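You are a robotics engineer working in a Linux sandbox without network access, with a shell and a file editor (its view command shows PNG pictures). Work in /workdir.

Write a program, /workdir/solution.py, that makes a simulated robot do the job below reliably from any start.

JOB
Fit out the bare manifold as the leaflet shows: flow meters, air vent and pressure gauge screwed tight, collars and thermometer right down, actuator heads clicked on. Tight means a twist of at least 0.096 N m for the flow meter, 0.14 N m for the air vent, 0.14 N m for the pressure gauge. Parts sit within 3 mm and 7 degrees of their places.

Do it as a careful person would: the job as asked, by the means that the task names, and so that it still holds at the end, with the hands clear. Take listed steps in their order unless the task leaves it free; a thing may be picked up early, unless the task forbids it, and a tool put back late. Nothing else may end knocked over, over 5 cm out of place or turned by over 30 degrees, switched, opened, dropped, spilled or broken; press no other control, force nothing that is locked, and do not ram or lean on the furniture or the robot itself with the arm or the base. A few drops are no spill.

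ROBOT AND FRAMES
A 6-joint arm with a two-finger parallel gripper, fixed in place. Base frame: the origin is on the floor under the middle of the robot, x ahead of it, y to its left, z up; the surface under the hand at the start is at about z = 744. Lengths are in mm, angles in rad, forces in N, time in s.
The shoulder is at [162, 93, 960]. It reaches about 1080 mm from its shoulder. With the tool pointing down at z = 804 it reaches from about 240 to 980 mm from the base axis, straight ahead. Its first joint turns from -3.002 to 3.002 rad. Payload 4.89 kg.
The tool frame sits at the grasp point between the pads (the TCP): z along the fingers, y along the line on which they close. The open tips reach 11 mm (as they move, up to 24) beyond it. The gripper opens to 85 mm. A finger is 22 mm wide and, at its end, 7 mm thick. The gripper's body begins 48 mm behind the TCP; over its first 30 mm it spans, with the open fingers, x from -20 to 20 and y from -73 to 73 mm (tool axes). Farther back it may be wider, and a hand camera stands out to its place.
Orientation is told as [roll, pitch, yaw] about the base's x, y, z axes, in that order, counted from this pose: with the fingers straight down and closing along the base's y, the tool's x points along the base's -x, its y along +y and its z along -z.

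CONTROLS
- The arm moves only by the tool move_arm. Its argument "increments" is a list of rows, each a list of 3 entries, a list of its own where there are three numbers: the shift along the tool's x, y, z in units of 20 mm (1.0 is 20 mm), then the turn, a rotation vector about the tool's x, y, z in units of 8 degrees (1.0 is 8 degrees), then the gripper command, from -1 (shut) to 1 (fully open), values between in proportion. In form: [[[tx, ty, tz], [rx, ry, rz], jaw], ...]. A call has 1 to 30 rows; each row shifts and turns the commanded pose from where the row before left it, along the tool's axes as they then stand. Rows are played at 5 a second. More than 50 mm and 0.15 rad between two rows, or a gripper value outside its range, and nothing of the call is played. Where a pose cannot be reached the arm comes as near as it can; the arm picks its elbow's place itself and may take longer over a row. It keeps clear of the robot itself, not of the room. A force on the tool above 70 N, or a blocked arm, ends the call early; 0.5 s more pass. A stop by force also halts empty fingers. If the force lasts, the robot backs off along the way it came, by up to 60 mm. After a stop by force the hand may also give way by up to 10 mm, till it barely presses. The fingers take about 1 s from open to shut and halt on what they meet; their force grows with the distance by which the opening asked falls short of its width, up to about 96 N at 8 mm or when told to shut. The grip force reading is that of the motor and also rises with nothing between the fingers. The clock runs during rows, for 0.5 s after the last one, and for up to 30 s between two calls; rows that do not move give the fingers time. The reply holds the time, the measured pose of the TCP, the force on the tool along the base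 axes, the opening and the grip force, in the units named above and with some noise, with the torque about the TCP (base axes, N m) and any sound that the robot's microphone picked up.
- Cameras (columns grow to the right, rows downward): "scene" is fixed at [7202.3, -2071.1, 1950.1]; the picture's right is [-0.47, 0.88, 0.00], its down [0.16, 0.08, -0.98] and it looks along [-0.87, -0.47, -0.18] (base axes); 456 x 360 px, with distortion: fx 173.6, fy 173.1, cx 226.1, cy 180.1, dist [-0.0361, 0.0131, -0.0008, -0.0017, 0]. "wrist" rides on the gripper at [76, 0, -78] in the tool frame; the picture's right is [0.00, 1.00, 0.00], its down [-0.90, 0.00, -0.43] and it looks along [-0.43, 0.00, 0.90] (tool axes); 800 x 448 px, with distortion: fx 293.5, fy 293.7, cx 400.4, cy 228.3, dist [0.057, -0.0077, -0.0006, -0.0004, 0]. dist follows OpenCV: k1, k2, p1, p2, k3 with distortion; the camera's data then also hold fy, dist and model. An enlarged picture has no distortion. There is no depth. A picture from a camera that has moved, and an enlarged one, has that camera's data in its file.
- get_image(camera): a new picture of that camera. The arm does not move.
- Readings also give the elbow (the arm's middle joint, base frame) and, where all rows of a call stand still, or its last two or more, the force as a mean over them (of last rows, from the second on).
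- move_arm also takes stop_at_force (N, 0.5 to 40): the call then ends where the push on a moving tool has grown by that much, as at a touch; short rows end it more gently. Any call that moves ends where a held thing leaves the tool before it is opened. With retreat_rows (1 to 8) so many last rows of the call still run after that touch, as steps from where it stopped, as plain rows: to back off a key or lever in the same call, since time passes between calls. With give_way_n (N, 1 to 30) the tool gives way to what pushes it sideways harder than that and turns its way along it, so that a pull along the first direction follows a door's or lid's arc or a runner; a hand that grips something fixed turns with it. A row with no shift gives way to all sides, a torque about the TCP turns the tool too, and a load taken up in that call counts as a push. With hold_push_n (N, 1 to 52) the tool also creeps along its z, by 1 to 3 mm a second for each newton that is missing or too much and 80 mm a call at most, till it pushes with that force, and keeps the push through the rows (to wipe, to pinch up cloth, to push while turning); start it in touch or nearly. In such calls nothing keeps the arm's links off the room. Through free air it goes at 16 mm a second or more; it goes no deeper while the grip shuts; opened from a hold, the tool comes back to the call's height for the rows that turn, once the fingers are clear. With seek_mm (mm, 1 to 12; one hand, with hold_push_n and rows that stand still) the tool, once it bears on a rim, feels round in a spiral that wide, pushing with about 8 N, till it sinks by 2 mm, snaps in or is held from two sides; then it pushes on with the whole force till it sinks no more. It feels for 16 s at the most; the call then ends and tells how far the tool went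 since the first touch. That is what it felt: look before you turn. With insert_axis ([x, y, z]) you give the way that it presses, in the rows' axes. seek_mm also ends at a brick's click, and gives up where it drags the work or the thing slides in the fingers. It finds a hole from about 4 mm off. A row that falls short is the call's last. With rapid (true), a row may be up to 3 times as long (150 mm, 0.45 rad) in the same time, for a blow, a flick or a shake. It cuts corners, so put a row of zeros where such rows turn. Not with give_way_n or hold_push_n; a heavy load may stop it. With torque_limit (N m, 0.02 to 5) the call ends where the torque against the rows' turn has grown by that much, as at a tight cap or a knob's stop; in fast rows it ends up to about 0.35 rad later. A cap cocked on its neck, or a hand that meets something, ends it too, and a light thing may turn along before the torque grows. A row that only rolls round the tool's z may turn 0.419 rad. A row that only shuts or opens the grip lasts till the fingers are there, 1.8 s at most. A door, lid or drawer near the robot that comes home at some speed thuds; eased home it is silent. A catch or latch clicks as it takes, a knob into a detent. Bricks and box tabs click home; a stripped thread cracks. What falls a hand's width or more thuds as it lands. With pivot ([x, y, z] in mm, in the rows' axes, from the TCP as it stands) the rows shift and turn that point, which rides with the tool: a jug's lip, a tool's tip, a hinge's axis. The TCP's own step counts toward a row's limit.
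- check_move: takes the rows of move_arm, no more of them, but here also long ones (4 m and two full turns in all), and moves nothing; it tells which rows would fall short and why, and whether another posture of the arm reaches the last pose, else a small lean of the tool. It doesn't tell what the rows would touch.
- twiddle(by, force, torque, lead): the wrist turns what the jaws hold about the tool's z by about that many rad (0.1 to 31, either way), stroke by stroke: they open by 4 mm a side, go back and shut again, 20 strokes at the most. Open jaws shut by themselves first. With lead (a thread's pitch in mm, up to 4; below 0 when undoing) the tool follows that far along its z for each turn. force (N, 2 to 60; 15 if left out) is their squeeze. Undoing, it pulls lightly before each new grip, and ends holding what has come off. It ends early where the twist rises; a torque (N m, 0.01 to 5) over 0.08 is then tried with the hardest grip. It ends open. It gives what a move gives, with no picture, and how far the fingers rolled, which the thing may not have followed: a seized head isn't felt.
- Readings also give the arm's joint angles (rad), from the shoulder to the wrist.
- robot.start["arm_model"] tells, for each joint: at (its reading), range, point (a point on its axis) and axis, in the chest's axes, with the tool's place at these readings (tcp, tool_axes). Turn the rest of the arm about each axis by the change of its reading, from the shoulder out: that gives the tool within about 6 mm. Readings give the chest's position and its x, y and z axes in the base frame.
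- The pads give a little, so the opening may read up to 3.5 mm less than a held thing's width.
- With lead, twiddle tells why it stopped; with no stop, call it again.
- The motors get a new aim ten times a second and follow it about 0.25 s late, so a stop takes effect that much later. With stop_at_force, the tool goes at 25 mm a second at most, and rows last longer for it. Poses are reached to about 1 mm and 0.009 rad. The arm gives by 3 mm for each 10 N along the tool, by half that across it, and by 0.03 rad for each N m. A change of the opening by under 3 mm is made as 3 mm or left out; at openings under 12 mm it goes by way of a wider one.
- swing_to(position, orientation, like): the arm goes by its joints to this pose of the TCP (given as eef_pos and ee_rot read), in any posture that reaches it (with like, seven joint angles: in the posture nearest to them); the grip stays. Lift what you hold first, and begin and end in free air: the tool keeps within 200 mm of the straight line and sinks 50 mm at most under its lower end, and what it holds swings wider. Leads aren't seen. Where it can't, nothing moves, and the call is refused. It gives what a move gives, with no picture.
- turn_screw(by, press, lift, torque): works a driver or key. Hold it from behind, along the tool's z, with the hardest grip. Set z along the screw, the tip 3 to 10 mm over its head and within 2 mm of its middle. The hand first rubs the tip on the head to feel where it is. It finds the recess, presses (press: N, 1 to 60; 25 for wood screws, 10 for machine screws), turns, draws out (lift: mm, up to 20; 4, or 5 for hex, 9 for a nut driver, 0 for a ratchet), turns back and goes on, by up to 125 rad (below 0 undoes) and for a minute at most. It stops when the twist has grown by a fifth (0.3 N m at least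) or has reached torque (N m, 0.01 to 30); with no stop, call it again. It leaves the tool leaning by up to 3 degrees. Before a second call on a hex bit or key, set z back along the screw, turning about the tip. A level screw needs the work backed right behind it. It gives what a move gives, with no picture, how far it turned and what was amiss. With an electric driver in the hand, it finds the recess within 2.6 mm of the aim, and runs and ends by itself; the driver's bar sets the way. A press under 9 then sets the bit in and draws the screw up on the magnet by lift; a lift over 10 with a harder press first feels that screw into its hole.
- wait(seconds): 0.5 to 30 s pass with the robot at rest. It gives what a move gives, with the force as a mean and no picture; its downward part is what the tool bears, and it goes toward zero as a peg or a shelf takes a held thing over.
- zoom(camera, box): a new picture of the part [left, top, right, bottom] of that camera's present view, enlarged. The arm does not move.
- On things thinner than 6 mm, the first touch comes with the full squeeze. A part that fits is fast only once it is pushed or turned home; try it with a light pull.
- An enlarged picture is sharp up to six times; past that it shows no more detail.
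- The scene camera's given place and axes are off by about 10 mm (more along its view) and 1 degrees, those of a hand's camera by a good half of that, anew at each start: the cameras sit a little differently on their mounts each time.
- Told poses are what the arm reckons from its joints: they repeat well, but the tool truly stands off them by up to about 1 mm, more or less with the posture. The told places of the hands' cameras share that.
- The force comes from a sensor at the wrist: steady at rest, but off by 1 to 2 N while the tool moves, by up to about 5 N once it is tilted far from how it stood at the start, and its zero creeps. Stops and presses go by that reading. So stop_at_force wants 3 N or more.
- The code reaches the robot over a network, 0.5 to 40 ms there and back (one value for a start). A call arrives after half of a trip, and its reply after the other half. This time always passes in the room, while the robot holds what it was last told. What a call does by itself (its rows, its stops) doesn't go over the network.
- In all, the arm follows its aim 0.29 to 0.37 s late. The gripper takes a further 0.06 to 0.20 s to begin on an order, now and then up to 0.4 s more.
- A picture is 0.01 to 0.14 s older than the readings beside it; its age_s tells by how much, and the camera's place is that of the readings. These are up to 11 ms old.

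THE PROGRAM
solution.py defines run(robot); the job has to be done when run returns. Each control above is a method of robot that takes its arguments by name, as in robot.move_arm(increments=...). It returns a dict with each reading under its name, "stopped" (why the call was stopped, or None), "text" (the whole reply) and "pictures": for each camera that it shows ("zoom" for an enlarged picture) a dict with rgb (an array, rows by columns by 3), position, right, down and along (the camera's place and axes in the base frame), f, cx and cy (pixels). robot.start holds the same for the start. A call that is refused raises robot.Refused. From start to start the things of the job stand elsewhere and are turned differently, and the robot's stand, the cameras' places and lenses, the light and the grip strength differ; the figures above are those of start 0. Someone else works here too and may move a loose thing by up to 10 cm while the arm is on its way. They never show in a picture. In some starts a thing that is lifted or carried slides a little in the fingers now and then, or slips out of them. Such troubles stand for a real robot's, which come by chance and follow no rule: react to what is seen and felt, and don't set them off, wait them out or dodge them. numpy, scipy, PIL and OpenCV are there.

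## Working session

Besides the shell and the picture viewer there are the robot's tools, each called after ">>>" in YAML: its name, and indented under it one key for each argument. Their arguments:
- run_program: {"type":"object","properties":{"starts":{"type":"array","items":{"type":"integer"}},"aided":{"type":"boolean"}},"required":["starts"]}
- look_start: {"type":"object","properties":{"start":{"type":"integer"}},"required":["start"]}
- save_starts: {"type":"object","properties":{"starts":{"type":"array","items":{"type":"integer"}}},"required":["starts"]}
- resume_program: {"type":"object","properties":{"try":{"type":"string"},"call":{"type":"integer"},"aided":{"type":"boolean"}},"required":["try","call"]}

Start 0 reads:
clock: 0.0
eef_pos: [488.6, -273.1, 1095.1]
ee_rot: [0.0, -0.001, 0.002]
contact_force: [0.0, 0.0, 0.0]
torque: [0.0, 0.0, 0.0]
finger_gap: 85.2
grasp_force: 0.2
joint angles: [-0.834, 0.002, 0.0, 1.691, 1.693, 1.569, -0.836]
elbow: [66.0, 3.9, 1385.0]
chest position: [-0.1, 0.2, 959.9]
chest axes: [[1.0, 0.0004, 0.0], [-0.0004, 1.0, 0.0], [0.0, 0.0, 1.0]]
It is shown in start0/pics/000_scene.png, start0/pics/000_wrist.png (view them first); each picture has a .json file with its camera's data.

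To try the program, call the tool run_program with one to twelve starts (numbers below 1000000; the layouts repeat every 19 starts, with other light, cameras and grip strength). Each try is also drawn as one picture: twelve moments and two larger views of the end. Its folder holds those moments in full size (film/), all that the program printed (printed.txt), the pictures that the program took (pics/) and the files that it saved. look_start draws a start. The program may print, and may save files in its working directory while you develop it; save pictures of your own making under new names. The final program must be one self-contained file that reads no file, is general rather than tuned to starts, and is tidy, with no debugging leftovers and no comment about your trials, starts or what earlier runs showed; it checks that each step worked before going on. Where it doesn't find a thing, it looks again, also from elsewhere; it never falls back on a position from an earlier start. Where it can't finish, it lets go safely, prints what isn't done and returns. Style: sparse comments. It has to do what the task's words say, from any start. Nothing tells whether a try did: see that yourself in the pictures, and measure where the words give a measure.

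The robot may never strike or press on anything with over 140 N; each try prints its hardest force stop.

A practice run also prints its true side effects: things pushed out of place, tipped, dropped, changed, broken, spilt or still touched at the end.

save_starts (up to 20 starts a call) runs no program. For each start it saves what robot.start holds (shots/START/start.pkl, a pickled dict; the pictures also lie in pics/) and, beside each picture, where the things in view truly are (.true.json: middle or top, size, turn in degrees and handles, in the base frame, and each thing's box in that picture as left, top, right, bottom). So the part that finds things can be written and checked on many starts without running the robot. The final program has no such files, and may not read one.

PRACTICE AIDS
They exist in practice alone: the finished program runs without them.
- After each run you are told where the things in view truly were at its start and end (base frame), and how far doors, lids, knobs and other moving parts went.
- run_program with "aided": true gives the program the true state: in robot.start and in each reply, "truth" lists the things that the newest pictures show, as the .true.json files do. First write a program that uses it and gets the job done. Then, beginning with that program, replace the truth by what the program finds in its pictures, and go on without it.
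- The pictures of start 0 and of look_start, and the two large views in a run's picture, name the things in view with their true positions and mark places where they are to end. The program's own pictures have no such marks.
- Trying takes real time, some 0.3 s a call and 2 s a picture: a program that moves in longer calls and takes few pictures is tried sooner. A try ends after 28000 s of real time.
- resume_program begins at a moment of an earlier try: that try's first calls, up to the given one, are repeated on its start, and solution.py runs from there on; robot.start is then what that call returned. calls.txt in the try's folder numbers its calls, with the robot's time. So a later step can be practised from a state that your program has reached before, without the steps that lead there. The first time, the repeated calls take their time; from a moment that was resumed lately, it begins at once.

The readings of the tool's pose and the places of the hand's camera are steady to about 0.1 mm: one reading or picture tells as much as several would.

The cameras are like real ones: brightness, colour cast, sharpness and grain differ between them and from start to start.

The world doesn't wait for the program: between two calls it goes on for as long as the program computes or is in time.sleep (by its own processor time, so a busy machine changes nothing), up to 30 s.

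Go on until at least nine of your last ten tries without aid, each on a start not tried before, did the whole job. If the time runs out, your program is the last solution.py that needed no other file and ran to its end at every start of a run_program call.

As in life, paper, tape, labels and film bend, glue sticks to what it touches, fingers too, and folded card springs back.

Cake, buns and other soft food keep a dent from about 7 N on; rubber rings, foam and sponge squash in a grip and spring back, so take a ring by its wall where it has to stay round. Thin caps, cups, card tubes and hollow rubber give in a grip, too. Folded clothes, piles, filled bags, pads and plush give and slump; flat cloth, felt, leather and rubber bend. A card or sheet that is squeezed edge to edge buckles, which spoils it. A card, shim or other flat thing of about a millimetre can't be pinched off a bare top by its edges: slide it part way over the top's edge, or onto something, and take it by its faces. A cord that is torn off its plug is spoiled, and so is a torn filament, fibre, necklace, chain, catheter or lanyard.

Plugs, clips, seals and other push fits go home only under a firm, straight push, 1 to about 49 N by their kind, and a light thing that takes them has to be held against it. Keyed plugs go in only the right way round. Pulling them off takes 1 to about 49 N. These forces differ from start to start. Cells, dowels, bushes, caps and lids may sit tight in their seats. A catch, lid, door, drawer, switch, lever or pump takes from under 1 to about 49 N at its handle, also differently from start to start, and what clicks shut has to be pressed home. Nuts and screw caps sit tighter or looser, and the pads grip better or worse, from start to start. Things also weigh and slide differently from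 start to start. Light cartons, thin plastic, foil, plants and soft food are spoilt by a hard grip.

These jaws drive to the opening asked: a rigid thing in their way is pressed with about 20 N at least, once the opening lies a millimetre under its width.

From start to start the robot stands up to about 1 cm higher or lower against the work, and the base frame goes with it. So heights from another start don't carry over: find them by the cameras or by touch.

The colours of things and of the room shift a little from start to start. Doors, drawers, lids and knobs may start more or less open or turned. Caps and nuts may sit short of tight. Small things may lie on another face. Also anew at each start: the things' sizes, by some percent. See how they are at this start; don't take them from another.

```bash
cd /workdir && ls -laR . | head -50 && cat start0/pics/*.json; nproc; free -g; python3 -c "import cv2, numpy, scipy; print(cv2.__version__, numpy.__version__, scipy.__version__)"
```

```text
.:
total 16
drwxr-xr-x  4 agent agent 4096 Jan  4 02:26 .
drwxr-xr-x 22 root  root  4096 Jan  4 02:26 ..
drwxr-xr-x  2 agent agent 4096 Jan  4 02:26 pics
drwxr-xr-x  3 agent agent 4096 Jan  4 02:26 start0

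./pics:
total 8
drwxr-xr-x 2 agent agent 4096 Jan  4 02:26 .
drwxr-xr-x 4 agent agent 4096 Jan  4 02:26 ..

./start0:
total 12
drwxr-xr-x 3 agent agent 4096 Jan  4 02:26 .
drwxr-xr-x 4 agent agent 4096 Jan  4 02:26 ..
drwxr-xr-x 2 agent agent 4096 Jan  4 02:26 pics

./start0/pics:
total 736
drwxr-xr-x 2 agent agent   4096 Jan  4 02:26 .
drwxr-xr-x 3 agent agent   4096 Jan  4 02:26 ..
-rw-r--r-- 1 agent agent    279 Jan  1  1970 000_scene.json
-rw-r--r-- 1 agent agent 237053 Jan  1  1970 000_scene.png
-rw-r--r-- 1 agent agent    271 Jan  1  1970 000_wrist.json
-rw-r--r-- 1 agent agent 499021 Jan  1  1970 000_wrist.png
{"position": [7202.3, -2071.1, 1950.1], "right": [-0.4726, 0.8813, 0.0], "down": [0.1558, 0.0835, -0.9843], "along": [-0.8674, -0.4652, -0.1768], "f": 173.6, "cx": 226.1, "cy": 180.1, "fy": 173.1, "dist": [-0.0361, 0.0131, -0.0008, -0.0017, 0], "model": "radial", "age_s": 0.117}{"position": [411.6, -273.8, 1173.7], "right": [-0.0001, 1.0, 0.0011], "down": [0.902, -0.0004, 0.4316], "along": [0.4316, 0.001, -0.902], "f": 293.5, "cx": 400.4, "cy": 228.3, "fy": 293.7, "dist": [0.057, -0.0077, -0.0006, -0.0004, 0], "model": "radial", "age_s": 0.054}2
               total        used        free      shared  buff/cache   available
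Mem:               3           0           3           0           0           3
Swap:              0           0           0
4.12.0 2.3.5 1.16.1
```

View /workdir/start0/pics/000_scene.png

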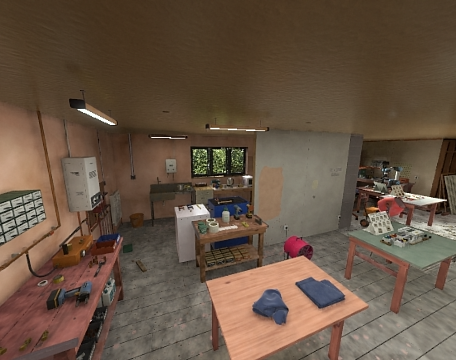

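View /workdir/start0/pics/000_wrist.png

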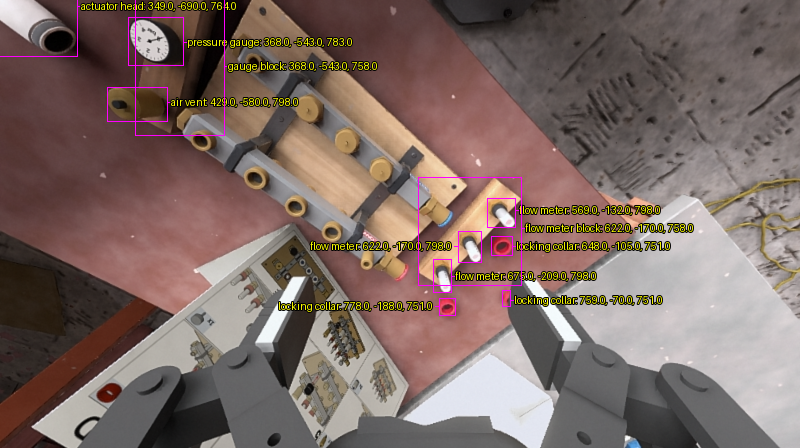

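>>> save_starts:
  starts: [0,1,2,3,4,5,6,7,8,9,10,11,12,13,14,15,16,17,18]

```text
shots/0: start.pkl, pics/000_scene.true.json, pics/000_wrist.true.json
shots/1: start.pkl, pics/000_scene.true.json, pics/000_wrist.true.json
shots/2: start.pkl, pics/000_scene.true.json, pics/000_wrist.true.json
shots/3: start.pkl, pics/000_scene.true.json, pics/000_wrist.true.json
shots/4: start.pkl, pics/000_scene.true.json, pics/000_wrist.true.json
shots/5: start.pkl, pics/000_scene.true.json, pics/000_wrist.true.json
shots/6: start.pkl, pics/000_scene.true.json, pics/000_wrist.true.json
shots/7: start.pkl, pics/000_scene.true.json, pics/000_wrist.true.json
shots/8: start.pkl, pics/000_scene.true.json, pics/000_wrist.true.json
shots/9: start.pkl, pics/000_scene.true.json, pics/000_wrist.true.json
shots/10: start.pkl, pics/000_scene.true.json, pics/000_wrist.true.json
shots/11: start.pkl, pics/000_scene.true.json, pics/000_wrist.true.json
shots/12: start.pkl, pics/000_scene.true.json, pics/000_wrist.true.json
shots/13: start.pkl, pics/000_scene.true.json, pics/000_wrist.true.json
shots/14: start.pkl, pics/000_scene.true.json, pics/000_wrist.true.json
shots/15: start.pkl, pics/000_scene.true.json, pics/000_wrist.true.json
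shots/16: start.pkl, pics/000_scene.true.json, pics/000_wrist.true.json
shots/17: start.pkl, pics/000_scene.true.json, pics/000_wrist.true.json
shots/18: start.pkl, pics/000_scene.true.json, pics/000_wrist.true.json
```

>>> look_start:
  start: 1

```text
clock: 0.0
eef_pos: [277.3, -446.5, 1052.4]
ee_rot: [0.0, 0.0, 0.0]
contact_force: [0.0, 0.0, 0.0]
torque: [0.0, 0.0, 0.0]
finger_gap: 85.3
grasp_force: 0.1
joint angles: [-1.391, -0.009, 0.0, 1.812, 1.805, 1.571, -1.391]
elbow: [65.8, 4.9, 1385.1]
chest position: [-0.0, -0.0, 960.2]
chest axes: [[1.0, 0.0, 0.0], [0.0, 1.0, 0.0], [0.0, 0.0, 1.0]]
pictures: runs/002_start1/pics/000_scene.png, runs/002_start1/pics/000_wrist.png
```

```bash
cd /workdir && ls -R shots/0; cat shots/0/pics/000_scene.true.json; echo; cat shots/0/pics/000_wrist.true.json; python3 -c "
import pickle
d=pickle.load(open('shots/0/start.pkl','rb'))
for k,v in d.items():
    if k=='pictures':
        for c,p in v.items(): print(c,{a:(b if a!='rgb' else b.shape) for a,b in p.items()})
    else: print(k,repr(v))
"
```

```text
shots/0:
pics
start.pkl

shots/0/pics:
000_scene.json
000_scene.png
000_scene.true.json
000_wrist.json
000_wrist.png
000_wrist.true.json
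{"time_s": 0.0, "things": [{"name": "locking collar", "centre": [759.0, -70.0, 751.0], "size": [29.0, 29.0, 13.0], "yaw": -146.0, "tilt": 0, "foot_top_z": [744.0, 757.0]}, {"name": "locking collar", "centre": [648.0, -105.0, 751.0], "size": [29.0, 29.0, 13.0], "yaw": -118.0, "tilt": 0, "foot_top_z": [744.0, 757.0]}, {"name": "locking collar", "centre": [778.0, -188.0, 751.0], "size": [29.0, 29.0, 13.0], "yaw": -122.0, "tilt": 0, "foot_top_z": [744.0, 757.0]}, {"name": "flow meter", "centre": [569.0, -132.0, 798.0], "size": [28.0, 24.0, 70.0], "yaw": -126.0, "tilt": 0, "foot_top_z": [763.0, 834.0]}, {"name": "flow meter", "centre": [622.0, -170.0, 798.0], "size": [28.0, 24.0, 70.0], "yaw": -126.0, "tilt": 0, "foot_top_z": [763.0, 834.0]}, {"name": "flow meter", "centre": [675.0, -209.0, 798.0], "size": [28.0, 24.0, 70.0], "yaw": -126.0, "tilt": 0, "foot_top_z": [763.0, 834.0]}, {"name": "actuator head", "centre": [349.0, -690.0, 764.0], "size": [40.0, 40.0, 54.0], "yaw": 132.0, "tilt": 90, "foot_top_z": [744.0, 784.0]}, {"name": "air vent", "centre": [429.0, -580.0, 798.0], "size": [33.0, 33.0, 68.0], "yaw": -121.0, "tilt": 0, "foot_top_z": [763.0, 832.0]}, {"name": "pressure gauge", "centre": [368.0, -543.0, 783.0], "size": [40.0, 40.0, 40.0], "yaw": -121.0, "tilt": 0, "foot_top_z": [763.0, 803.0]}, {"name": "flow meter block", "centre": [622.0, -170.0, 758.0], "size": [193.0, 43.0, 29.0], "yaw": -36.0, "tilt": 0, "foot_top_z": [744.0, 773.0]}, {"name": "gauge block", "centre": [368.0, -543.0, 758.0], "size": [202.0, 43.0, 29.0], "yaw": -31.0, "tilt": 0, "foot_top_z": [744.0, 773.0]}]}
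{"time_s": 0.0, "things": [{"name": "locking collar", "centre": [759.0, -70.0, 751.0], "size": [29.0, 29.0, 13.0], "yaw": -146.0, "tilt": 0, "foot_top_z": [744.0, 757.0], "box": [502, 290, 510, 306]}, {"name": "locking collar", "centre": [648.0, -105.0, 751.0], "size": [29.0, 29.0, 13.0], "yaw": -118.0, "tilt": 0, "foot_top_z": [744.0, 757.0], "box": [491, 236, 512, 255]}, {"name": "locking collar", "centre": [778.0, -188.0, 751.0], "size": [29.0, 29.0, 13.0], "yaw": -122.0, "tilt": 0, "foot_top_z": [744.0, 757.0], "box": [439, 298, 455, 315]}, {"name": "flow meter", "centre": [569.0, -132.0, 798.0], "size": [28.0, 24.0, 70.0], "yaw": -126.0, "tilt": 0, "foot_top_z": [763.0, 834.0], "box": [487, 198, 515, 227]}, {"name": "flow meter", "centre": [622.0, -170.0, 798.0], "size": [28.0, 24.0, 70.0], "yaw": -126.0, "tilt": 0, "foot_top_z": [763.0, 834.0], "box": [458, 231, 481, 262]}, {"name": "flow meter", "centre": [675.0, -209.0, 798.0], "size": [28.0, 24.0, 70.0], "yaw": -126.0, "tilt": 0, "foot_top_z": [763.0, 834.0], "box": [433, 259, 451, 292]}, {"name": "actuator head", "centre": [349.0, -690.0, 764.0], "size": [40.0, 40.0, 54.0], "yaw": 132.0, "tilt": 90, "foot_top_z": [744.0, 784.0], "box": [-14, -14, 77, 56]}, {"name": "air vent", "centre": [429.0, -580.0, 798.0], "size": [33.0, 33.0, 68.0], "yaw": -121.0, "tilt": 0, "foot_top_z": [763.0, 832.0], "box": [107, 87, 167, 121]}, {"name": "pressure gauge", "centre": [368.0, -543.0, 783.0], "size": [40.0, 40.0, 40.0], "yaw": -121.0, "tilt": 0, "foot_top_z": [763.0, 803.0], "box": [128, 17, 183, 65]}, {"name": "flow meter block", "centre": [622.0, -170.0, 758.0], "size": [193.0, 43.0, 29.0], "yaw": -36.0, "tilt": 0, "foot_top_z": [744.0, 773.0], "box": [418, 177, 521, 285]}, {"name": "gauge block", "centre": [368.0, -543.0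, 758.0], "size": [202.0, 43.0, 29.0], "yaw": -31.0, "tilt": 0, "foot_top_z": [744.0, 773.0], "box": [135, -8, 224, 135]}]}stopped None
text 'clock: 0.0\neef_pos: [488.6, -273.1, 1095.1]\nee_rot: [0.0, -0.001, 0.002]\ncontact_force: [0.0, 0.0, 0.0]\ntorque: [0.0, 0.0, 0.0]\nfinger_gap: 85.2\ngrasp_force: 0.2\njoint angles: [-0.834, 0.002, 0.0, 1.691, 1.693, 1.569, -0.836]\nelbow: [66.0, 3.9, 1385.0]\nchest position: [-0.1, 0.2, 959.9]\nchest axes: [[1.0, 0.0004, 0.0], [-0.0004, 1.0, 0.0], [0.0, 0.0, 1.0]]'
clock 0.0
eef_pos [488.6, -273.1, 1095.1]
ee_rot [0.0, -0.001, 0.002]
contact_force [0.0, 0.0, 0.0]
torque [0.0, 0.0, 0.0]
finger_gap 85.2
grasp_force 0.2
joint angles [-0.834, 0.002, 0.0, 1.691, 1.693, 1.569, -0.836]
elbow [66.0, 3.9, 1385.0]
chest position [-0.1, 0.2, 959.9]
chest axes [[1.0, 0.0004, 0.0], [-0.0004, 1.0, 0.0], [0.0, 0.0, 1.0]]
scene {'position': array([ 7202.3, -2071.1,  1950.1]), 'right': array([-0.4726,  0.8813,  0.    ]), 'down': array([ 0.1558,  0.0835, -0.9843]), 'along': array([-0.8674, -0.4652, -0.1768]), 'f': 173.6, 'cx': 226.1, 'cy': 180.1, 'fy': 173.1, 'dist': array([-0.0361,  0.0131, -0.0008, -0.0017,  0.    ]), 'model': 'radial', 'age_s': 0.117, 'rgb': (360, 456, 3)}
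wrist {'position': array([ 411.6, -273.8, 1173.7]), 'right': array([-1.0e-04,  1.0e+00,  1.1e-03]), 'down': array([ 9.020e-01, -4.000e-04,  4.316e-01]), 'along': array([ 0.4316,  0.001 , -0.902 ]), 'f': 293.5, 'cx': 400.4, 'cy': 228.3, 'fy': 293.7, 'dist': array([ 0.057 , -0.0077, -0.0006, -0.0004,  0.    ]), 'model': 'radial', 'age_s': 0.054, 'rgb': (448, 800, 3)}
arm_model {'at': [-0.83514, 0.00209, 0.0, 1.69122, 1.69367, 1.56975, -0.83619], 'range': [[-2.96706, 2.96706], [-1.65806, 1.95477], [0.0, 0.0], [0.03491, 2.86234], [-1.15192, 4.76475], [-2.96706, 2.96706], [-3.05433, 3.05433]], 'point': [[60.0, 0.0, 0.0], [162.3, 92.6, 0.0], [162.3, 92.6, 0.0], [65.8, 4.0, 425.0], [326.9, -284.4, 377.1], [421.0, -199.2, 377.1], [488.3, -273.3, 277.1]], 'axis': [[0.0, 0.0, 1.0], [0.7414, 0.6711, 0.0], [0.0, 0.0, 0.0], [0.7414, 0.6711, 0.0], [-0.7414, -0.6711, 0.0], [-0.6711, 0.7414, -0.0004], [0.001, 0.0004, -1.0]], 'slides': [False, False, False, False, False, False, False], 'tcp': [488.4, -273.2, 135.1], 'tool_axes': [[-1.0, -0.0011, -0.001], [-0.0011, 1.0, 0.0004], [0.001, 0.0004, -1.0]]}
```

View /workdir/runs/002_start1/pics/000_wrist.png

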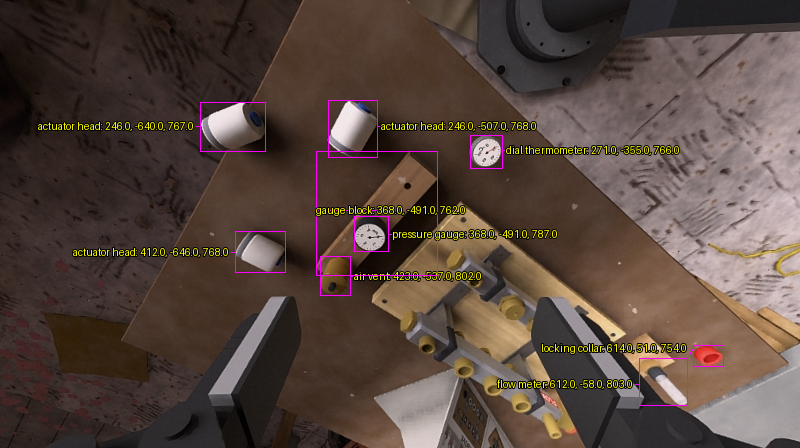

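View /workdir/runs/002_start1/pics/000_scene.png

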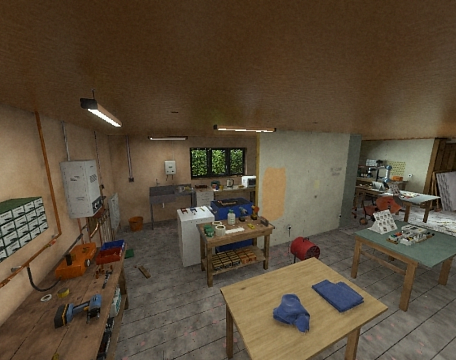

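```bash
cd /workdir && python3 -c "
import json,pickle
for s in range(19):
    d=pickle.load(open(f'shots/{s}/start.pkl','rb'))
    print('==',s,d['eef_pos'],d['ee_rot'],d['joint angles'],d['chest position'], d['pictures']['wrist']['f'],d['pictures']['wrist']['rgb'].shape, d['pictures']['scene']['position'])
    seen={}
    for c in ['scene','wrist']:
        for t in json.load(open(f'shots/{s}/pics/000_{c}.true.json'))['things']:
            seen[(t['name'],tuple(t['centre']))]=t
    for k,t in sorted(seen.items()):
        print('  ',t['name'],t['centre'],t['size'],t['yaw'],t['tilt'],t['foot_top_z'],{a:b for a,b in t.items() if a not in('name','centre','size','yaw','tilt','foot_top_z','box')} or '')
"
python3 -c "
import cv2,numpy as np
for k in range(5):
    ims=[cv2.imread(f'/workdir/shots/{min(s,18)}/pics/000_wrist.png') for s in range(4*k,4*k+4)]
    cv2.imwrite(f'/tmp/m{k}.png',np.vstack([np.hstack(ims[:2]),np.hstack(ims[2:])]))
"
```

```text
== 0 [488.6, -273.1, 1095.1] [0.0, -0.001, 0.002] [-0.834, 0.002, 0.0, 1.691, 1.693, 1.569, -0.836] [-0.1, 0.2, 959.9] 293.5 (448, 800, 3) [ 7202.3 -2071.1  1950.1]
   actuator head [349.0, -690.0, 764.0] [40.0, 40.0, 54.0] 132.0 90 [744.0, 784.0] 
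   air vent [429.0, -580.0, 798.0] [33.0, 33.0, 68.0] -121.0 0 [763.0, 832.0] 
   flow meter [569.0, -132.0, 798.0] [28.0, 24.0, 70.0] -126.0 0 [763.0, 834.0] 
   flow meter [622.0, -170.0, 798.0] [28.0, 24.0, 70.0] -126.0 0 [763.0, 834.0] 
   flow meter [675.0, -209.0, 798.0] [28.0, 24.0, 70.0] -126.0 0 [763.0, 834.0] 
   flow meter block [622.0, -170.0, 758.0] [193.0, 43.0, 29.0] -36.0 0 [744.0, 773.0] 
   gauge block [368.0, -543.0, 758.0] [202.0, 43.0, 29.0] -31.0 0 [744.0, 773.0] 
   locking collar [648.0, -105.0, 751.0] [29.0, 29.0, 13.0] -118.0 0 [744.0, 757.0] 
   locking collar [759.0, -70.0, 751.0] [29.0, 29.0, 13.0] -146.0 0 [744.0, 757.0] 
   locking collar [778.0, -188.0, 751.0] [29.0, 29.0, 13.0] -122.0 0 [744.0, 757.0] 
   pressure gauge [368.0, -543.0, 783.0] [40.0, 40.0, 40.0] -121.0 0 [763.0, 803.0] 
== 1 [277.3, -446.5, 1052.4] [0.0, 0.0, 0.0] [-1.391, -0.009, 0.0, 1.812, 1.805, 1.571, -1.391] [-0.0, -0.0, 960.2] 293.5 (448, 800, 3) [ 7336.8 -1862.1  1961.9]
   actuator head [246.0, -640.0, 767.0] [40.0, 40.0, 54.0] 20.0 90 [745.0, 790.0] 
   actuator head [246.0, -507.0, 768.0] [40.0, 40.0, 54.0] 51.0 90 [748.0, 788.0] 
   actuator head [412.0, -646.0, 768.0] [40.0, 40.0, 54.0] -38.0 90 [748.0, 788.0] 
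   air vent [423.0, -537.0, 802.0] [33.0, 33.0, 69.0] -130.0 0 [767.0, 836.0] 
   dial thermometer [271.0, -355.0, 766.0] [34.0, 34.0, 37.0] -37.0 0 [748.0, 785.0] 
   flow meter [612.0, -58.0, 803.0] [28.0, 24.0, 71.0] -133.0 0 [767.0, 838.0] 
   gauge block [368.0, -491.0, 762.0] [204.0, 44.0, 29.0] -40.0 0 [748.0, 777.0] 
   locking collar [614.0, 51.0, 754.0] [30.0, 30.0, 14.0] 65.0 0 [748.0, 761.0] 
   pressure gauge [368.0, -491.0, 787.0] [41.0, 41.0, 40.0] -130.0 0 [767.0, 807.0] 
== 2 [180.2, -530.5, 1127.1] [-0.002, 0.002, -0.002] [-1.597, 0.082, 0.0, 1.525, 1.611, 1.573, -1.595] [0.1, -0.2, 959.9] 293.5 (448, 800, 3) [ 7239.5 -2339.6  2209.9]
   actuator head [271.0, -664.0, 761.0] [40.0, 40.0, 54.0] -141.0 0 [734.0, 788.0] 
   actuator head [369.0, -685.0, 754.0] [40.0, 40.0, 54.0] -73.0 90 [734.0, 774.0] 
   air vent [413.0, -613.0, 788.0] [34.0, 34.0, 69.0] -152.0 0 [754.0, 823.0] 
   dial thermometer [265.0, -579.0, 753.0] [34.0, 34.0, 37.0] -30.0 0 [734.0, 771.0] 
   flow meter [724.0, -271.0, 789.0] [28.0, 24.0, 71.0] -150.0 0 [754.0, 825.0] 
   gauge block [379.0, -549.0, 749.0] [205.0, 44.0, 29.0] -62.0 0 [734.0, 763.0] 
   locking collar [896.0, -206.0, 741.0] [30.0, 30.0, 14.0] 156.0 0 [734.0, 748.0] 
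   pressure gauge [379.0, -549.0, 774.0] [41.0, 41.0, 40.0] -152.0 0 [754.0, 794.0] 
== 3 [593.4, -206.3, 1063.5] [0.0, 0.0, 0.0] [-0.606, 0.168, 0.0, 1.592, 1.759, 1.571, -0.606] [-0.1, -0.1, 960.0] 293.5 (448, 800, 3) [ 227.  -647.2 1450.1]
   actuator head [206.0, -410.0, 756.0] [43.0, 43.0, 58.0] -97.0 90 [735.0, 778.0] 
   actuator head [255.0, -495.0, 756.0] [43.0, 43.0, 58.0] 119.0 90 [735.0, 778.0] 
   actuator head [347.0, -626.0, 756.0] [43.0, 43.0, 58.0] -9.0 90 [735.0, 778.0] 
   air vent [441.0, -561.0, 793.0] [36.0, 36.0, 74.0] -132.0 0 [756.0, 830.0] 
   dial thermometer [267.0, -317.0, 755.0] [36.0, 36.0, 40.0] 38.0 0 [735.0, 775.0] 
   flow meter [627.0, -82.0, 794.0] [30.0, 26.0, 76.0] -137.0 0 [756.0, 832.0] 
   flow meter [676.0, -134.0, 794.0] [30.0, 26.0, 76.0] -137.0 0 [756.0, 832.0] 
   flow meter [724.0, -185.0, 794.0] [30.0, 26.0, 76.0] -137.0 0 [756.0, 832.0] 
   flow meter block [676.0, -134.0, 751.0] [208.0, 47.0, 31.0] -47.0 0 [735.0, 766.0] 
   leaflet [864.0, -384.0, 872.0] [432.0, 198.0, 273.0] -158.0 0 [735.0, 1008.0] 
   locking collar [705.0, 34.0, 742.0] [32.0, 32.0, 15.0] -172.0 0 [735.0, 750.0] 
   locking collar [729.0, -69.0, 742.0] [32.0, 32.0, 15.0] -120.0 0 [735.0, 750.0] 
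   locking collar [822.0, -98.0, 742.0] [32.0, 32.0, 15.0] -131.0 0 [735.0, 750.0] 
   pressure gauge [384.0, -509.0, 777.0] [44.0, 44.0, 43.0] -132.0 0 [756.0, 799.0] 
== 4 [560.0, -23.3, 1113.9] [0.0, 0.002, 0.002] [-0.318, -0.019, 0.0, 1.665, 1.644, 1.571, -0.319] [-0.1, -0.2, 960.0] 293.5 (448, 800, 3) [ 7186.7 -1982.5  2258.8]
   air vent [490.0, -554.0, 800.0] [36.0, 36.0, 74.0] -126.0 0 [763.0, 837.0] 
   dial thermometer [376.0, -398.0, 754.0] [36.0, 36.0, 40.0] -175.0 60 [723.0, 785.0] 
   flow meter [668.0, -50.0, 801.0] [30.0, 26.0, 76.0] -124.0 0 [763.0, 839.0] 
   flow meter [726.0, -90.0, 801.0] [30.0, 26.0, 76.0] -124.0 0 [763.0, 839.0] 
   flow meter [785.0, -129.0, 801.0] [30.0, 26.0, 76.0] -124.0 0 [763.0, 839.0] 
   flow meter block [726.0, -90.0, 758.0] [209.0, 47.0, 31.0] -34.0 0 [742.0, 773.0] 
   locking collar [759.0, 50.0, 749.0] [32.0, 32.0, 15.0] -117.0 0 [742.0, 757.0] 
   locking collar [780.0, -38.0, 749.0] [32.0, 32.0, 15.0] -150.0 0 [742.0, 757.0] 
   locking collar [841.0, -59.0, 749.0] [32.0, 32.0, 15.0] -114.0 0 [742.0, 757.0] 
   pressure gauge [428.0, -509.0, 784.0] [44.0, 44.0, 43.0] -126.0 0 [763.0, 806.0] 
== 5 [423.6, -359.7, 1116.8] [0.0, 0.0, 0.002] [-1.045, 0.005, 0.0, 1.634, 1.639, 1.571, -1.045] [-0.2, 0.1, 959.9] 293.5 (448, 800, 3) [  61.1 -497.7 1297.7]
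   actuator head [280.0, -539.0, 762.0] [40.0, 40.0, 55.0] -75.0 90 [741.0, 782.0] 
   actuator head [381.0, -708.0, 762.0] [40.0, 40.0, 55.0] 129.0 90 [741.0, 782.0] 
   actuator head [488.0, -701.0, 762.0] [40.0, 40.0, 55.0] -157.0 90 [741.0, 782.0] 
   air vent [566.0, -675.0, 796.0] [34.0, 34.0, 70.0] -137.0 0 [761.0, 831.0] 
   dial thermometer [455.0, -373.0, 760.0] [35.0, 35.0, 37.0] 10.0 0 [741.0, 779.0] 
   flow meter [645.0, -160.0, 797.0] [28.0, 25.0, 72.0] -108.0 0 [761.0, 833.0] 
   flow meter [709.0, -181.0, 797.0] [28.0, 25.0, 72.0] -108.0 0 [761.0, 833.0] 
   flow meter [773.0, -202.0, 797.0] [28.0, 25.0, 72.0] -108.0 0 [761.0, 833.0] 
   locking collar [797.0, -70.0, 748.0] [30.0, 30.0, 14.0] -119.0 0 [741.0, 755.0] 
   locking collar [847.0, -271.0, 748.0] [30.0, 30.0, 14.0] -151.0 0 [741.0, 755.0] 
   locking collar [882.0, -184.0, 748.0] [30.0, 30.0, 14.0] -180.0 0 [741.0, 755.0] 
   pressure gauge [516.0, -622.0, 781.0] [41.0, 41.0, 40.0] -137.0 0 [761.0, 801.0] 
== 6 [506.9, -137.5, 1050.9] [0.002, 0.0, -0.002] [-0.59, -0.079, 0.0, 1.883, 1.805, 1.569, -0.588] [-0.0, -0.0, 960.0] 293.5 (448, 800, 3) [ 401.  -492.9 1302.7]
   actuator head [228.0, -478.0, 769.0] [43.0, 43.0, 58.0] -173.0 90 [748.0, 791.0] 
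   actuator head [301.0, -523.0, 777.0] [43.0, 43.0, 58.0] -138.0 0 [748.0, 806.0] 
   actuator head [383.0, -551.0, 769.0] [43.0, 43.0, 58.0] -38.0 90 [748.0, 791.0] 
   air vent [430.0, -475.0, 806.0] [36.0, 36.0, 74.0] -129.0 0 [769.0, 843.0] 
   dial thermometer [203.0, -389.0, 768.0] [36.0, 36.0, 40.0] -110.0 0 [748.0, 787.0] 
   flow meter [627.0, -6.0, 807.0] [30.0, 26.0, 76.0] -132.0 0 [769.0, 845.0] 
   flow meter [680.0, -53.0, 807.0] [30.0, 26.0, 76.0] -132.0 0 [769.0, 845.0] 
   flow meter [733.0, -100.0, 807.0] [30.0, 26.0, 76.0] -132.0 0 [769.0, 845.0] 
   flow meter block [680.0, -53.0, 764.0] [208.0, 47.0, 31.0] -42.0 0 [748.0, 779.0] 
   gauge block [370.0, -426.0, 764.0] [219.0, 47.0, 31.0] -39.0 0 [748.0, 779.0] 
   locking collar [695.0, 99.0, 755.0] [32.0, 32.0, 15.0] -92.0 0 [748.0, 762.0] 
   locking collar [770.0, 8.0, 755.0] [32.0, 32.0, 15.0] -98.0 0 [748.0, 762.0] 
   locking collar [830.0, -10.0, 755.0] [32.0, 32.0, 15.0] 121.0 0 [748.0, 762.0] 
   pressure gauge [370.0, -426.0, 790.0] [44.0, 44.0, 43.0] -129.0 0 [769.0, 811.0] 
== 7 [548.6, -199.0, 1070.7] [-0.002, 0.0, 0.0] [-0.642, 0.058, 0.0, 1.695, 1.754, 1.571, -0.642] [-0.0, -0.0, 960.0] 293.5 (448, 800, 3) [ 399.3 -643.2 1288.1]
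   actuator head [177.0, -582.0, 755.0] [40.0, 40.0, 54.0] 131.0 90 [735.0, 775.0] 
   actuator head [238.0, -667.0, 755.0] [40.0, 40.0, 54.0] -140.0 90 [735.0, 775.0] 
   actuator head [504.0, -727.0, 755.0] [40.0, 40.0, 54.0] 2.0 90 [735.0, 775.0] 
   air vent [362.0, -654.0, 790.0] [34.0, 34.0, 69.0] -142.0 0 [755.0, 824.0] 
   dial thermometer [277.0, -436.0, 754.0] [34.0, 34.0, 37.0] 78.0 0 [736.0, 773.0] 
   flow meter [591.0, -162.0, 791.0] [28.0, 24.0, 71.0] -145.0 0 [755.0, 826.0] 
   flow meter [629.0, -216.0, 791.0] [28.0, 24.0, 71.0] -145.0 0 [755.0, 826.0] 
   flow meter [667.0, -271.0, 791.0] [28.0, 24.0, 71.0] -145.0 0 [755.0, 826.0] 
   flow meter block [629.0, -216.0, 750.0] [195.0, 44.0, 29.0] -55.0 0 [735.0, 765.0] 
   locking collar [625.0, -99.0, 742.0] [30.0, 30.0, 14.0] -144.0 0 [736.0, 749.0] 
   locking collar [701.0, -92.0, 742.0] [30.0, 30.0, 14.0] -108.0 0 [736.0, 749.0] 
   locking collar [758.0, -205.0, 742.0] [30.0, 30.0, 14.0] -129.0 0 [736.0, 749.0] 
   pressure gauge [318.0, -597.0, 775.0] [41.0, 41.0, 40.0] -142.0 0 [755.0, 795.0] 
== 8 [571.4, -266.6, 1041.8] [0.0, 0.0, 0.002] [-0.716, 0.19, 0.0, 1.621, 1.813, 1.571, -0.716] [-0.1, -0.0, 959.8] 293.5 (448, 800, 3) [  59.5 -648.7 1452.4]
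   actuator head [170.0, -580.0, 758.0] [40.0, 40.0, 54.0] 47.0 90 [738.0, 778.0] 
   actuator head [212.0, -651.0, 758.0] [40.0, 40.0, 54.0] -151.0 90 [738.0, 778.0] 
   actuator head [270.0, -716.0, 758.0] [40.0, 40.0, 54.0] 15.0 90 [738.0, 778.0] 
   air vent [420.0, -667.0, 792.0] [33.0, 33.0, 69.0] -137.0 0 [758.0, 826.0] 
   dial thermometer [211.0, -457.0, 757.0] [34.0, 34.0, 37.0] 104.0 0 [738.0, 775.0] 
   flow meter [534.0, -152.0, 793.0] [28.0, 24.0, 71.0] -118.0 0 [758.0, 828.0] 
   flow meter [592.0, -182.0, 793.0] [28.0, 24.0, 71.0] -118.0 0 [758.0, 828.0] 
   flow meter [650.0, -213.0, 793.0] [28.0, 24.0, 71.0] -118.0 0 [758.0, 828.0] 
   flow meter block [592.0, -182.0, 753.0] [194.0, 44.0, 29.0] -28.0 0 [738.0, 767.0] 
   leaflet [814.0, -426.0, 876.0] [436.0, 200.0, 275.0] -156.0 0 [738.0, 1014.0] 
   locking collar [650.0, -44.0, 745.0] [30.0, 30.0, 14.0] -126.0 0 [738.0, 752.0] 
   locking collar [694.0, -171.0, 745.0] [30.0, 30.0, 14.0] -118.0 0 [738.0, 752.0] 
   locking collar [704.0, -99.0, 745.0] [30.0, 30.0, 14.0] -110.0 0 [738.0, 752.0] 
   pressure gauge [371.0, -614.0, 777.0] [41.0, 41.0, 40.0] -137.0 0 [758.0, 797.0] 
== 9 [526.6, -357.0, 1070.0] [0.0, 0.0, 0.0] [-0.883, 0.202, 0.0, 1.534, 1.735, 1.571, -0.883] [0.2, 0.0, 959.9] 293.5 (448, 800, 3) [ 402.6  485.7 1310.3]
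   actuator head [263.0, -589.0, 769.0] [38.0, 38.0, 52.0] -140.0 90 [749.0, 788.0] 
   actuator head [358.0, -649.0, 769.0] [38.0, 38.0, 52.0] 43.0 90 [749.0, 788.0] 
   actuator head [482.0, -800.0, 769.0] [38.0, 38.0, 52.0] -161.0 90 [749.0, 788.0] 
   air vent [545.0, -664.0, 801.0] [32.0, 32.0, 66.0] -143.0 0 [768.0, 835.0] 
   dial thermometer [390.0, -386.0, 767.0] [33.0, 33.0, 36.0] 144.0 0 [749.0, 785.0] 
   flow meter [748.0, -141.0, 802.0] [27.0, 23.0, 68.0] -157.0 0 [768.0, 836.0] 
   flow meter [773.0, -200.0, 802.0] [27.0, 23.0, 68.0] -157.0 0 [768.0, 836.0] 
   flow meter [798.0, -258.0, 802.0] [27.0, 23.0, 68.0] -157.0 0 [768.0, 836.0] 
   flow meter block [773.0, -200.0, 763.0] [187.0, 42.0, 28.0] -67.0 0 [749.0, 777.0] 
   gauge block [503.0, -609.0, 763.0] [197.0, 42.0, 28.0] -53.0 0 [749.0, 777.0] 
   locking collar [833.0, -91.0, 756.0] [29.0, 29.0, 13.0] -138.0 0 [749.0, 763.0] 
   locking collar [872.0, -287.0, 756.0] [29.0, 29.0, 13.0] -124.0 0 [749.0, 763.0] 
   locking collar [953.0, -234.0, 756.0] [29.0, 29.0, 13.0] -129.0 0 [749.0, 763.0] 
   pressure gauge [503.0, -609.0, 787.0] [39.0, 39.0, 38.0] -143.0 0 [768.0, 806.0] 
== 10 [152.3, -413.4, 1126.5] [-0.002, 0.0, 0.0] [-1.672, -0.215, 0.0, 1.803, 1.59, 1.571, -1.672] [-0.1, -0.0, 959.8] 293.5 (448, 800, 3) [ 395.9 -645.4 1459.5]
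   actuator head [263.0, -652.0, 768.0] [38.0, 38.0, 52.0] 154.0 90 [748.0, 787.0] 
   actuator head [386.0, -730.0, 767.0] [38.0, 38.0, 52.0] 177.0 92 [740.0, 795.0] 
   actuator head [606.0, -740.0, 767.0] [38.0, 38.0, 52.0] 15.0 92 [740.0, 795.0] 
   air vent [509.0, -633.0, 800.0] [32.0, 32.0, 66.0] -117.0 0 [767.0, 833.0] 
   dial thermometer [295.0, -479.0, 766.0] [33.0, 33.0, 35.0] -19.0 0 [748.0, 784.0] 
   flow meter [652.0, -172.0, 801.0] [27.0, 23.0, 68.0] -112.0 0 [767.0, 835.0] 
   flow meter [710.0, -196.0, 801.0] [27.0, 23.0, 68.0] -112.0 0 [767.0, 835.0] 
   flow meter [769.0, -220.0, 801.0] [27.0, 23.0, 68.0] -112.0 0 [767.0, 835.0] 
   locking collar [757.0, -59.0, 755.0] [28.0, 28.0, 13.0] -106.0 0 [749.0, 762.0] 
   locking collar [781.0, -118.0, 755.0] [28.0, 28.0, 13.0] -128.0 0 [749.0, 762.0] 
   locking collar [857.0, -180.0, 755.0] [28.0, 28.0, 13.0] -130.0 0 [749.0, 762.0] 
   pressure gauge [447.0, -602.0, 786.0] [39.0, 39.0, 38.0] -117.0 0 [767.0, 805.0] 
== 11 [518.3, -174.7, 1043.9] [0.0, -0.002, 0.0] [-0.641, -0.019, 0.0, 1.845, 1.827, 1.571, -0.642] [0.1, 0.2, 960.0] 293.5 (448, 800, 3) [  68.  -506.1 1450.4]
   actuator head [166.0, -647.0, 760.0] [43.0, 43.0, 58.0] -52.0 90 [738.0, 781.0] 
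   actuator head [266.0, -723.0, 760.0] [43.0, 43.0, 58.0] -71.0 90 [738.0, 781.0] 
   actuator head [305.0, -810.0, 760.0] [43.0, 43.0, 58.0] 166.0 90 [738.0, 781.0] 
   air vent [411.0, -756.0, 796.0] [36.0, 36.0, 74.0] -141.0 0 [759.0, 833.0] 
   dial thermometer [298.0, -555.0, 758.0] [36.0, 36.0, 40.0] 143.0 0 [738.0, 778.0] 
   flow meter [625.0, -220.0, 797.0] [30.0, 26.0, 76.0] -134.0 0 [759.0, 835.0] 
   flow meter [676.0, -270.0, 797.0] [30.0, 26.0, 76.0] -134.0 0 [759.0, 835.0] 
   flow meter [727.0, -319.0, 797.0] [30.0, 26.0, 76.0] -134.0 0 [759.0, 835.0] 
   flow meter block [676.0, -270.0, 754.0] [208.0, 47.0, 31.0] -44.0 0 [738.0, 770.0] 
   locking collar [687.0, -125.0, 746.0] [32.0, 32.0, 15.0] -95.0 0 [738.0, 753.0] 
   locking collar [722.0, -215.0, 746.0] [32.0, 32.0, 15.0] -124.0 0 [738.0, 753.0] 
   locking collar [817.0, -239.0, 746.0] [32.0, 32.0, 15.0] -116.0 0 [738.0, 753.0] 
   pressure gauge [362.0, -696.0, 780.0] [44.0, 44.0, 43.0] -141.0 0 [759.0, 802.0] 
== 12 [483.2, -193.4, 1106.6] [0.0, 0.002, 0.0] [-0.721, -0.105, 0.0, 1.763, 1.656, 1.573, -0.721] [-0.1, -0.0, 960.0] 293.5 (448, 800, 3) [ 399.9 -642.7 1462.5]
   actuator head [41.0, -527.0, 770.0] [40.0, 40.0, 54.0] -76.0 90 [750.0, 790.0] 
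   actuator head [129.0, -570.0, 770.0] [40.0, 40.0, 54.0] 84.0 90 [750.0, 790.0] 
   actuator head [182.0, -638.0, 770.0] [40.0, 40.0, 54.0] -111.0 90 [750.0, 790.0] 
   air vent [261.0, -517.0, 804.0] [34.0, 34.0, 69.0] -131.0 0 [769.0, 838.0] 
   dial thermometer [163.0, -397.0, 774.0] [34.0, 34.0, 37.0] 42.0 4 [754.0, 794.0] 
   flow meter [534.0, -80.0, 805.0] [28.0, 24.0, 71.0] -148.0 0 [769.0, 840.0] 
   flow meter [568.0, -137.0, 805.0] [28.0, 24.0, 71.0] -148.0 0 [769.0, 840.0] 
   flow meter [603.0, -193.0, 805.0] [28.0, 24.0, 71.0] -148.0 0 [769.0, 840.0] 
   flow meter block [568.0, -137.0, 764.0] [195.0, 44.0, 29.0] -58.0 0 [750.0, 779.0] 
   locking collar [599.0, -61.0, 757.0] [30.0, 30.0, 14.0] -121.0 0 [750.0, 763.0] 
   locking collar [664.0, -238.0, 757.0] [30.0, 30.0, 14.0] -144.0 0 [750.0, 763.0] 
   locking collar [688.0, -163.0, 757.0] [30.0, 30.0, 14.0] -159.0 0 [750.0, 763.0] 
   pressure gauge [206.0, -470.0, 789.0] [41.0, 41.0, 40.0] -131.0 0 [769.0, 809.0] 
== 13 [261.2, -530.4, 1047.8] [0.001, 0.0, 0.0] [-1.447, 0.166, 0.0, 1.635, 1.798, 1.571, -1.447] [0.0, -0.0, 960.2] 293.5 (448, 800, 3) [ 396.7 -647.4 1444.5]
   actuator head [176.0, -652.0, 760.0] [39.0, 39.0, 52.0] -127.0 0 [734.0, 786.0] 
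   actuator head [254.0, -772.0, 753.0] [39.0, 39.0, 52.0] -82.0 90 [734.0, 773.0] 
   actuator head [322.0, -707.0, 753.0] [39.0, 39.0, 52.0] 45.0 90 [734.0, 773.0] 
   air vent [367.0, -647.0, 786.0] [32.0, 32.0, 67.0] -141.0 0 [753.0, 820.0] 
   dial thermometer [268.0, -618.0, 752.0] [33.0, 33.0, 36.0] 8.0 0 [734.0, 770.0] 
   flow meter [670.0, -237.0, 787.0] [27.0, 24.0, 69.0] -157.0 0 [753.0, 822.0] 
   flow meter [694.0, -296.0, 787.0] [27.0, 24.0, 69.0] -157.0 0 [753.0, 822.0] 
   flow meter [719.0, -355.0, 787.0] [27.0, 24.0, 69.0] -157.0 0 [753.0, 822.0] 
   gauge block [323.0, -593.0, 748.0] [198.0, 42.0, 28.0] -51.0 0 [734.0, 762.0] 
   locking collar [756.0, -237.0, 740.0] [29.0, 29.0, 13.0] -152.0 0 [734.0, 747.0] 
   locking collar [815.0, -223.0, 740.0] [29.0, 29.0, 13.0] -119.0 0 [734.0, 747.0] 
   locking collar [855.0, -297.0, 740.0] [29.0, 29.0, 13.0] -150.0 0 [734.0, 747.0] 
   pressure gauge [323.0, -593.0, 772.0] [40.0, 40.0, 39.0] -141.0 0 [753.0, 791.0] 
== 14 [245.1, -435.4, 1081.3] [0.0, 0.0, 0.0] [-1.456, -0.079, 0.0, 1.805, 1.726, 1.571, -1.456] [-0.1, 0.2, 960.2] 293.5 (448, 800, 3) [ 6998.  -2442.6  2201.4]
   actuator head [217.0, -505.0, 768.0] [43.0, 43.0, 58.0] 62.0 90 [747.0, 789.0] 
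   actuator head [226.0, -612.0, 768.0] [43.0, 43.0, 58.0] -54.0 90 [747.0, 789.0] 
   actuator head [314.0, -724.0, 768.0] [43.0, 43.0, 58.0] 174.0 90 [747.0, 789.0] 
   air vent [423.0, -649.0, 804.0] [36.0, 36.0, 74.0] -124.0 0 [767.0, 841.0] 
   dial thermometer [324.0, -531.0, 759.0] [36.0, 36.0, 40.0] 151.0 60 [731.0, 787.0] 
   flow meter [679.0, -204.0, 805.0] [30.0, 26.0, 76.0] -125.0 0 [767.0, 843.0] 
   flow meter [737.0, -245.0, 805.0] [30.0, 26.0, 76.0] -125.0 0 [767.0, 843.0] 
   gauge block [359.0, -606.0, 762.0] [219.0, 47.0, 31.0] -34.0 0 [747.0, 778.0] 
   locking collar [734.0, -144.0, 754.0] [32.0, 32.0, 15.0] -109.0 0 [747.0, 761.0] 
   locking collar [828.0, -172.0, 754.0] [32.0, 32.0, 15.0] -115.0 0 [747.0, 761.0] 
   pressure gauge [359.0, -606.0, 789.0] [44.0, 44.0, 43.0] -124.0 0 [767.0, 810.0] 
== 15 [306.3, -439.6, 1083.2] [0.0, 0.0, 0.0] [-1.33, -0.003, 0.0, 1.728, 1.724, 1.571, -1.33] [0.0, 0.0, 959.9] 293.5 (448, 800, 3) [ 402.8 -498.9 1445.1]
   actuator head [330.0, -564.0, 753.0] [43.0, 43.0, 58.0] -74.0 90 [732.0, 775.0] 
   actuator head [464.0, -690.0, 753.0] [43.0, 43.0, 58.0] 10.0 90 [732.0, 775.0] 
   actuator head [647.0, -661.0, 753.0] [43.0, 43.0, 58.0] 121.0 90 [732.0, 775.0] 
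   air vent [471.0, -551.0, 790.0] [36.0, 36.0, 74.0] -135.0 0 [753.0, 827.0] 
   dial thermometer [485.0, -488.0, 752.0] [36.0, 36.0, 40.0] -41.0 0 [732.0, 771.0] 
   flow meter [688.0, -67.0, 791.0] [30.0, 26.0, 76.0] -119.0 0 [753.0, 829.0] 
   flow meter [749.0, -102.0, 791.0] [30.0, 26.0, 76.0] -119.0 0 [753.0, 829.0] 
   flow meter [811.0, -137.0, 791.0] [30.0, 26.0, 76.0] -119.0 0 [753.0, 829.0] 
   gauge block [417.0, -496.0, 747.0] [219.0, 47.0, 31.0] -45.0 0 [732.0, 763.0] 
   locking collar [773.0, 14.0, 739.0] [32.0, 32.0, 15.0] -139.0 0 [732.0, 746.0] 
   locking collar [847.0, -54.0, 739.0] [32.0, 32.0, 15.0] -157.0 0 [732.0, 746.0] 
   locking collar [907.0, -104.0, 739.0] [32.0, 32.0, 15.0] -129.0 0 [732.0, 746.0] 
   pressure gauge [417.0, -496.0, 774.0] [44.0, 44.0, 43.0] -135.0 0 [753.0, 795.0] 
== 16 [552.3, -97.1, 1135.4] [0.0, 0.0, 0.0] [-0.466, -0.021, 0.0, 1.611, 1.592, 1.571, -0.466] [-0.2, -0.0, 960.0] 293.5 (448, 800, 3) [ 226.4 -644.6 1455.6]
   actuator head [106.0, -441.0, 762.0] [38.0, 38.0, 52.0] -58.0 90 [743.0, 782.0] 
   actuator head [234.0, -578.0, 762.0] [38.0, 38.0, 52.0] 37.0 90 [743.0, 782.0] 
   actuator head [360.0, -652.0, 769.0] [38.0, 38.0, 52.0] -119.0 0 [743.0, 795.0] 
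   air vent [321.0, -555.0, 795.0] [32.0, 32.0, 66.0] -132.0 0 [762.0, 828.0] 
   dial thermometer [321.0, -312.0, 761.0] [33.0, 33.0, 36.0] -158.0 0 [743.0, 779.0] 
   flow meter [554.0, -156.0, 796.0] [27.0, 23.0, 68.0] -126.0 0 [762.0, 830.0] 
   flow meter [606.0, -193.0, 796.0] [27.0, 23.0, 68.0] -126.0 0 [762.0, 830.0] 
   flow meter [657.0, -230.0, 796.0] [27.0, 23.0, 68.0] -126.0 0 [762.0, 830.0] 
   flow meter block [606.0, -193.0, 757.0] [187.0, 42.0, 28.0] -36.0 0 [743.0, 771.0] 
   locking collar [628.0, -17.0, 750.0] [29.0, 29.0, 13.0] -107.0 0 [743.0, 756.0] 
   locking collar [712.0, -136.0, 750.0] [29.0, 29.0, 13.0] -167.0 0 [743.0, 756.0] 
   locking collar [737.0, -196.0, 750.0] [29.0, 29.0, 13.0] -139.0 0 [743.0, 756.0] 
   pressure gauge [270.0, -508.0, 781.0] [39.0, 39.0, 38.0] -132.0 0 [762.0, 800.0] 
== 17 [554.1, -85.5, 1080.0] [0.0, -0.002, 0.001] [-0.443, -0.009, 0.0, 1.742, 1.733, 1.569, -0.443] [0.0, -0.1, 960.0] 293.5 (448, 800, 3) [ 226.9 -648.  1457.1]
   actuator head [136.0, -645.0, 764.0] [43.0, 43.0, 58.0] 175.0 90 [742.0, 785.0] 
   actuator head [182.0, -760.0, 764.0] [43.0, 43.0, 58.0] 111.0 90 [742.0, 785.0] 
   actuator head [288.0, -916.0, 764.0] [43.0, 43.0, 58.0] -84.0 90 [742.0, 785.0] 
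   air vent [354.0, -703.0, 800.0] [36.0, 36.0, 74.0] -139.0 0 [763.0, 837.0] 
   dial thermometer [277.0, -554.0, 759.0] [36.0, 36.0, 40.0] -97.0 40 [727.0, 790.0] 
   flow meter [626.0, -235.0, 801.0] [30.0, 26.0, 76.0] -133.0 0 [763.0, 839.0] 
   flow meter [678.0, -283.0, 801.0] [30.0, 26.0, 76.0] -133.0 0 [763.0, 839.0] 
   flow meter [729.0, -332.0, 801.0] [30.0, 26.0, 76.0] -133.0 0 [763.0, 839.0] 
   flow meter block [678.0, -283.0, 758.0] [208.0, 47.0, 31.0] -43.0 0 [742.0, 773.0] 
   locking collar [738.0, -173.0, 749.0] [32.0, 32.0, 15.0] -105.0 0 [742.0, 757.0] 
   locking collar [763.0, -262.0, 749.0] [32.0, 32.0, 15.0] -168.0 0 [742.0, 757.0] 
   locking collar [832.0, -286.0, 749.0] [32.0, 32.0, 15.0] -144.0 0 [742.0, 757.0] 
   pressure gauge [304.0, -644.0, 784.0] [44.0, 44.0, 43.0] -139.0 0 [763.0, 806.0] 
== 18 [508.8, -164.3, 1086.2] [0.0, 0.0, 0.0] [-0.635, -0.068, 0.0, 1.782, 1.714, 1.571, -0.635] [0.1, -0.1, 960.1] 293.5 (448, 800, 3) [ 400.8 -496.  1455.6]
   actuator head [161.0, -530.0, 766.0] [39.0, 39.0, 52.0] 86.0 90 [746.0, 785.0] 
   actuator head [274.0, -739.0, 766.0] [39.0, 39.0, 52.0] -116.0 90 [746.0, 785.0] 
   actuator head [525.0, -709.0, 766.0] [39.0, 39.0, 52.0] 93.0 90 [746.0, 785.0] 
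   air vent [376.0, -638.0, 799.0] [32.0, 32.0, 67.0] -128.0 0 [765.0, 832.0] 
   dial thermometer [266.0, -552.0, 770.0] [33.0, 33.0, 36.0] -128.0 0 [752.0, 788.0] 
   flow meter [627.0, -147.0, 800.0] [27.0, 24.0, 69.0] -149.0 0 [765.0, 834.0] 
   flow meter [660.0, -202.0, 800.0] [27.0, 24.0, 69.0] -149.0 0 [765.0, 834.0] 
   flow meter [693.0, -257.0, 800.0] [27.0, 24.0, 69.0] -149.0 0 [765.0, 834.0] 
   flow meter block [660.0, -202.0, 760.0] [188.0, 42.0, 28.0] -59.0 0 [746.0, 775.0] 
   locking collar [696.0, -130.0, 753.0] [29.0, 29.0, 13.0] -119.0 0 [746.0, 759.0] 
   locking collar [779.0, -292.0, 753.0] [29.0, 29.0, 13.0] -133.0 0 [746.0, 759.0] 
   locking collar [786.0, -200.0, 753.0] [29.0, 29.0, 13.0] -110.0 0 [746.0, 759.0] 
   pressure gauge [321.0, -595.0, 784.0] [40.0, 40.0, 39.0] -128.0 0 [765.0, 804.0] 
```

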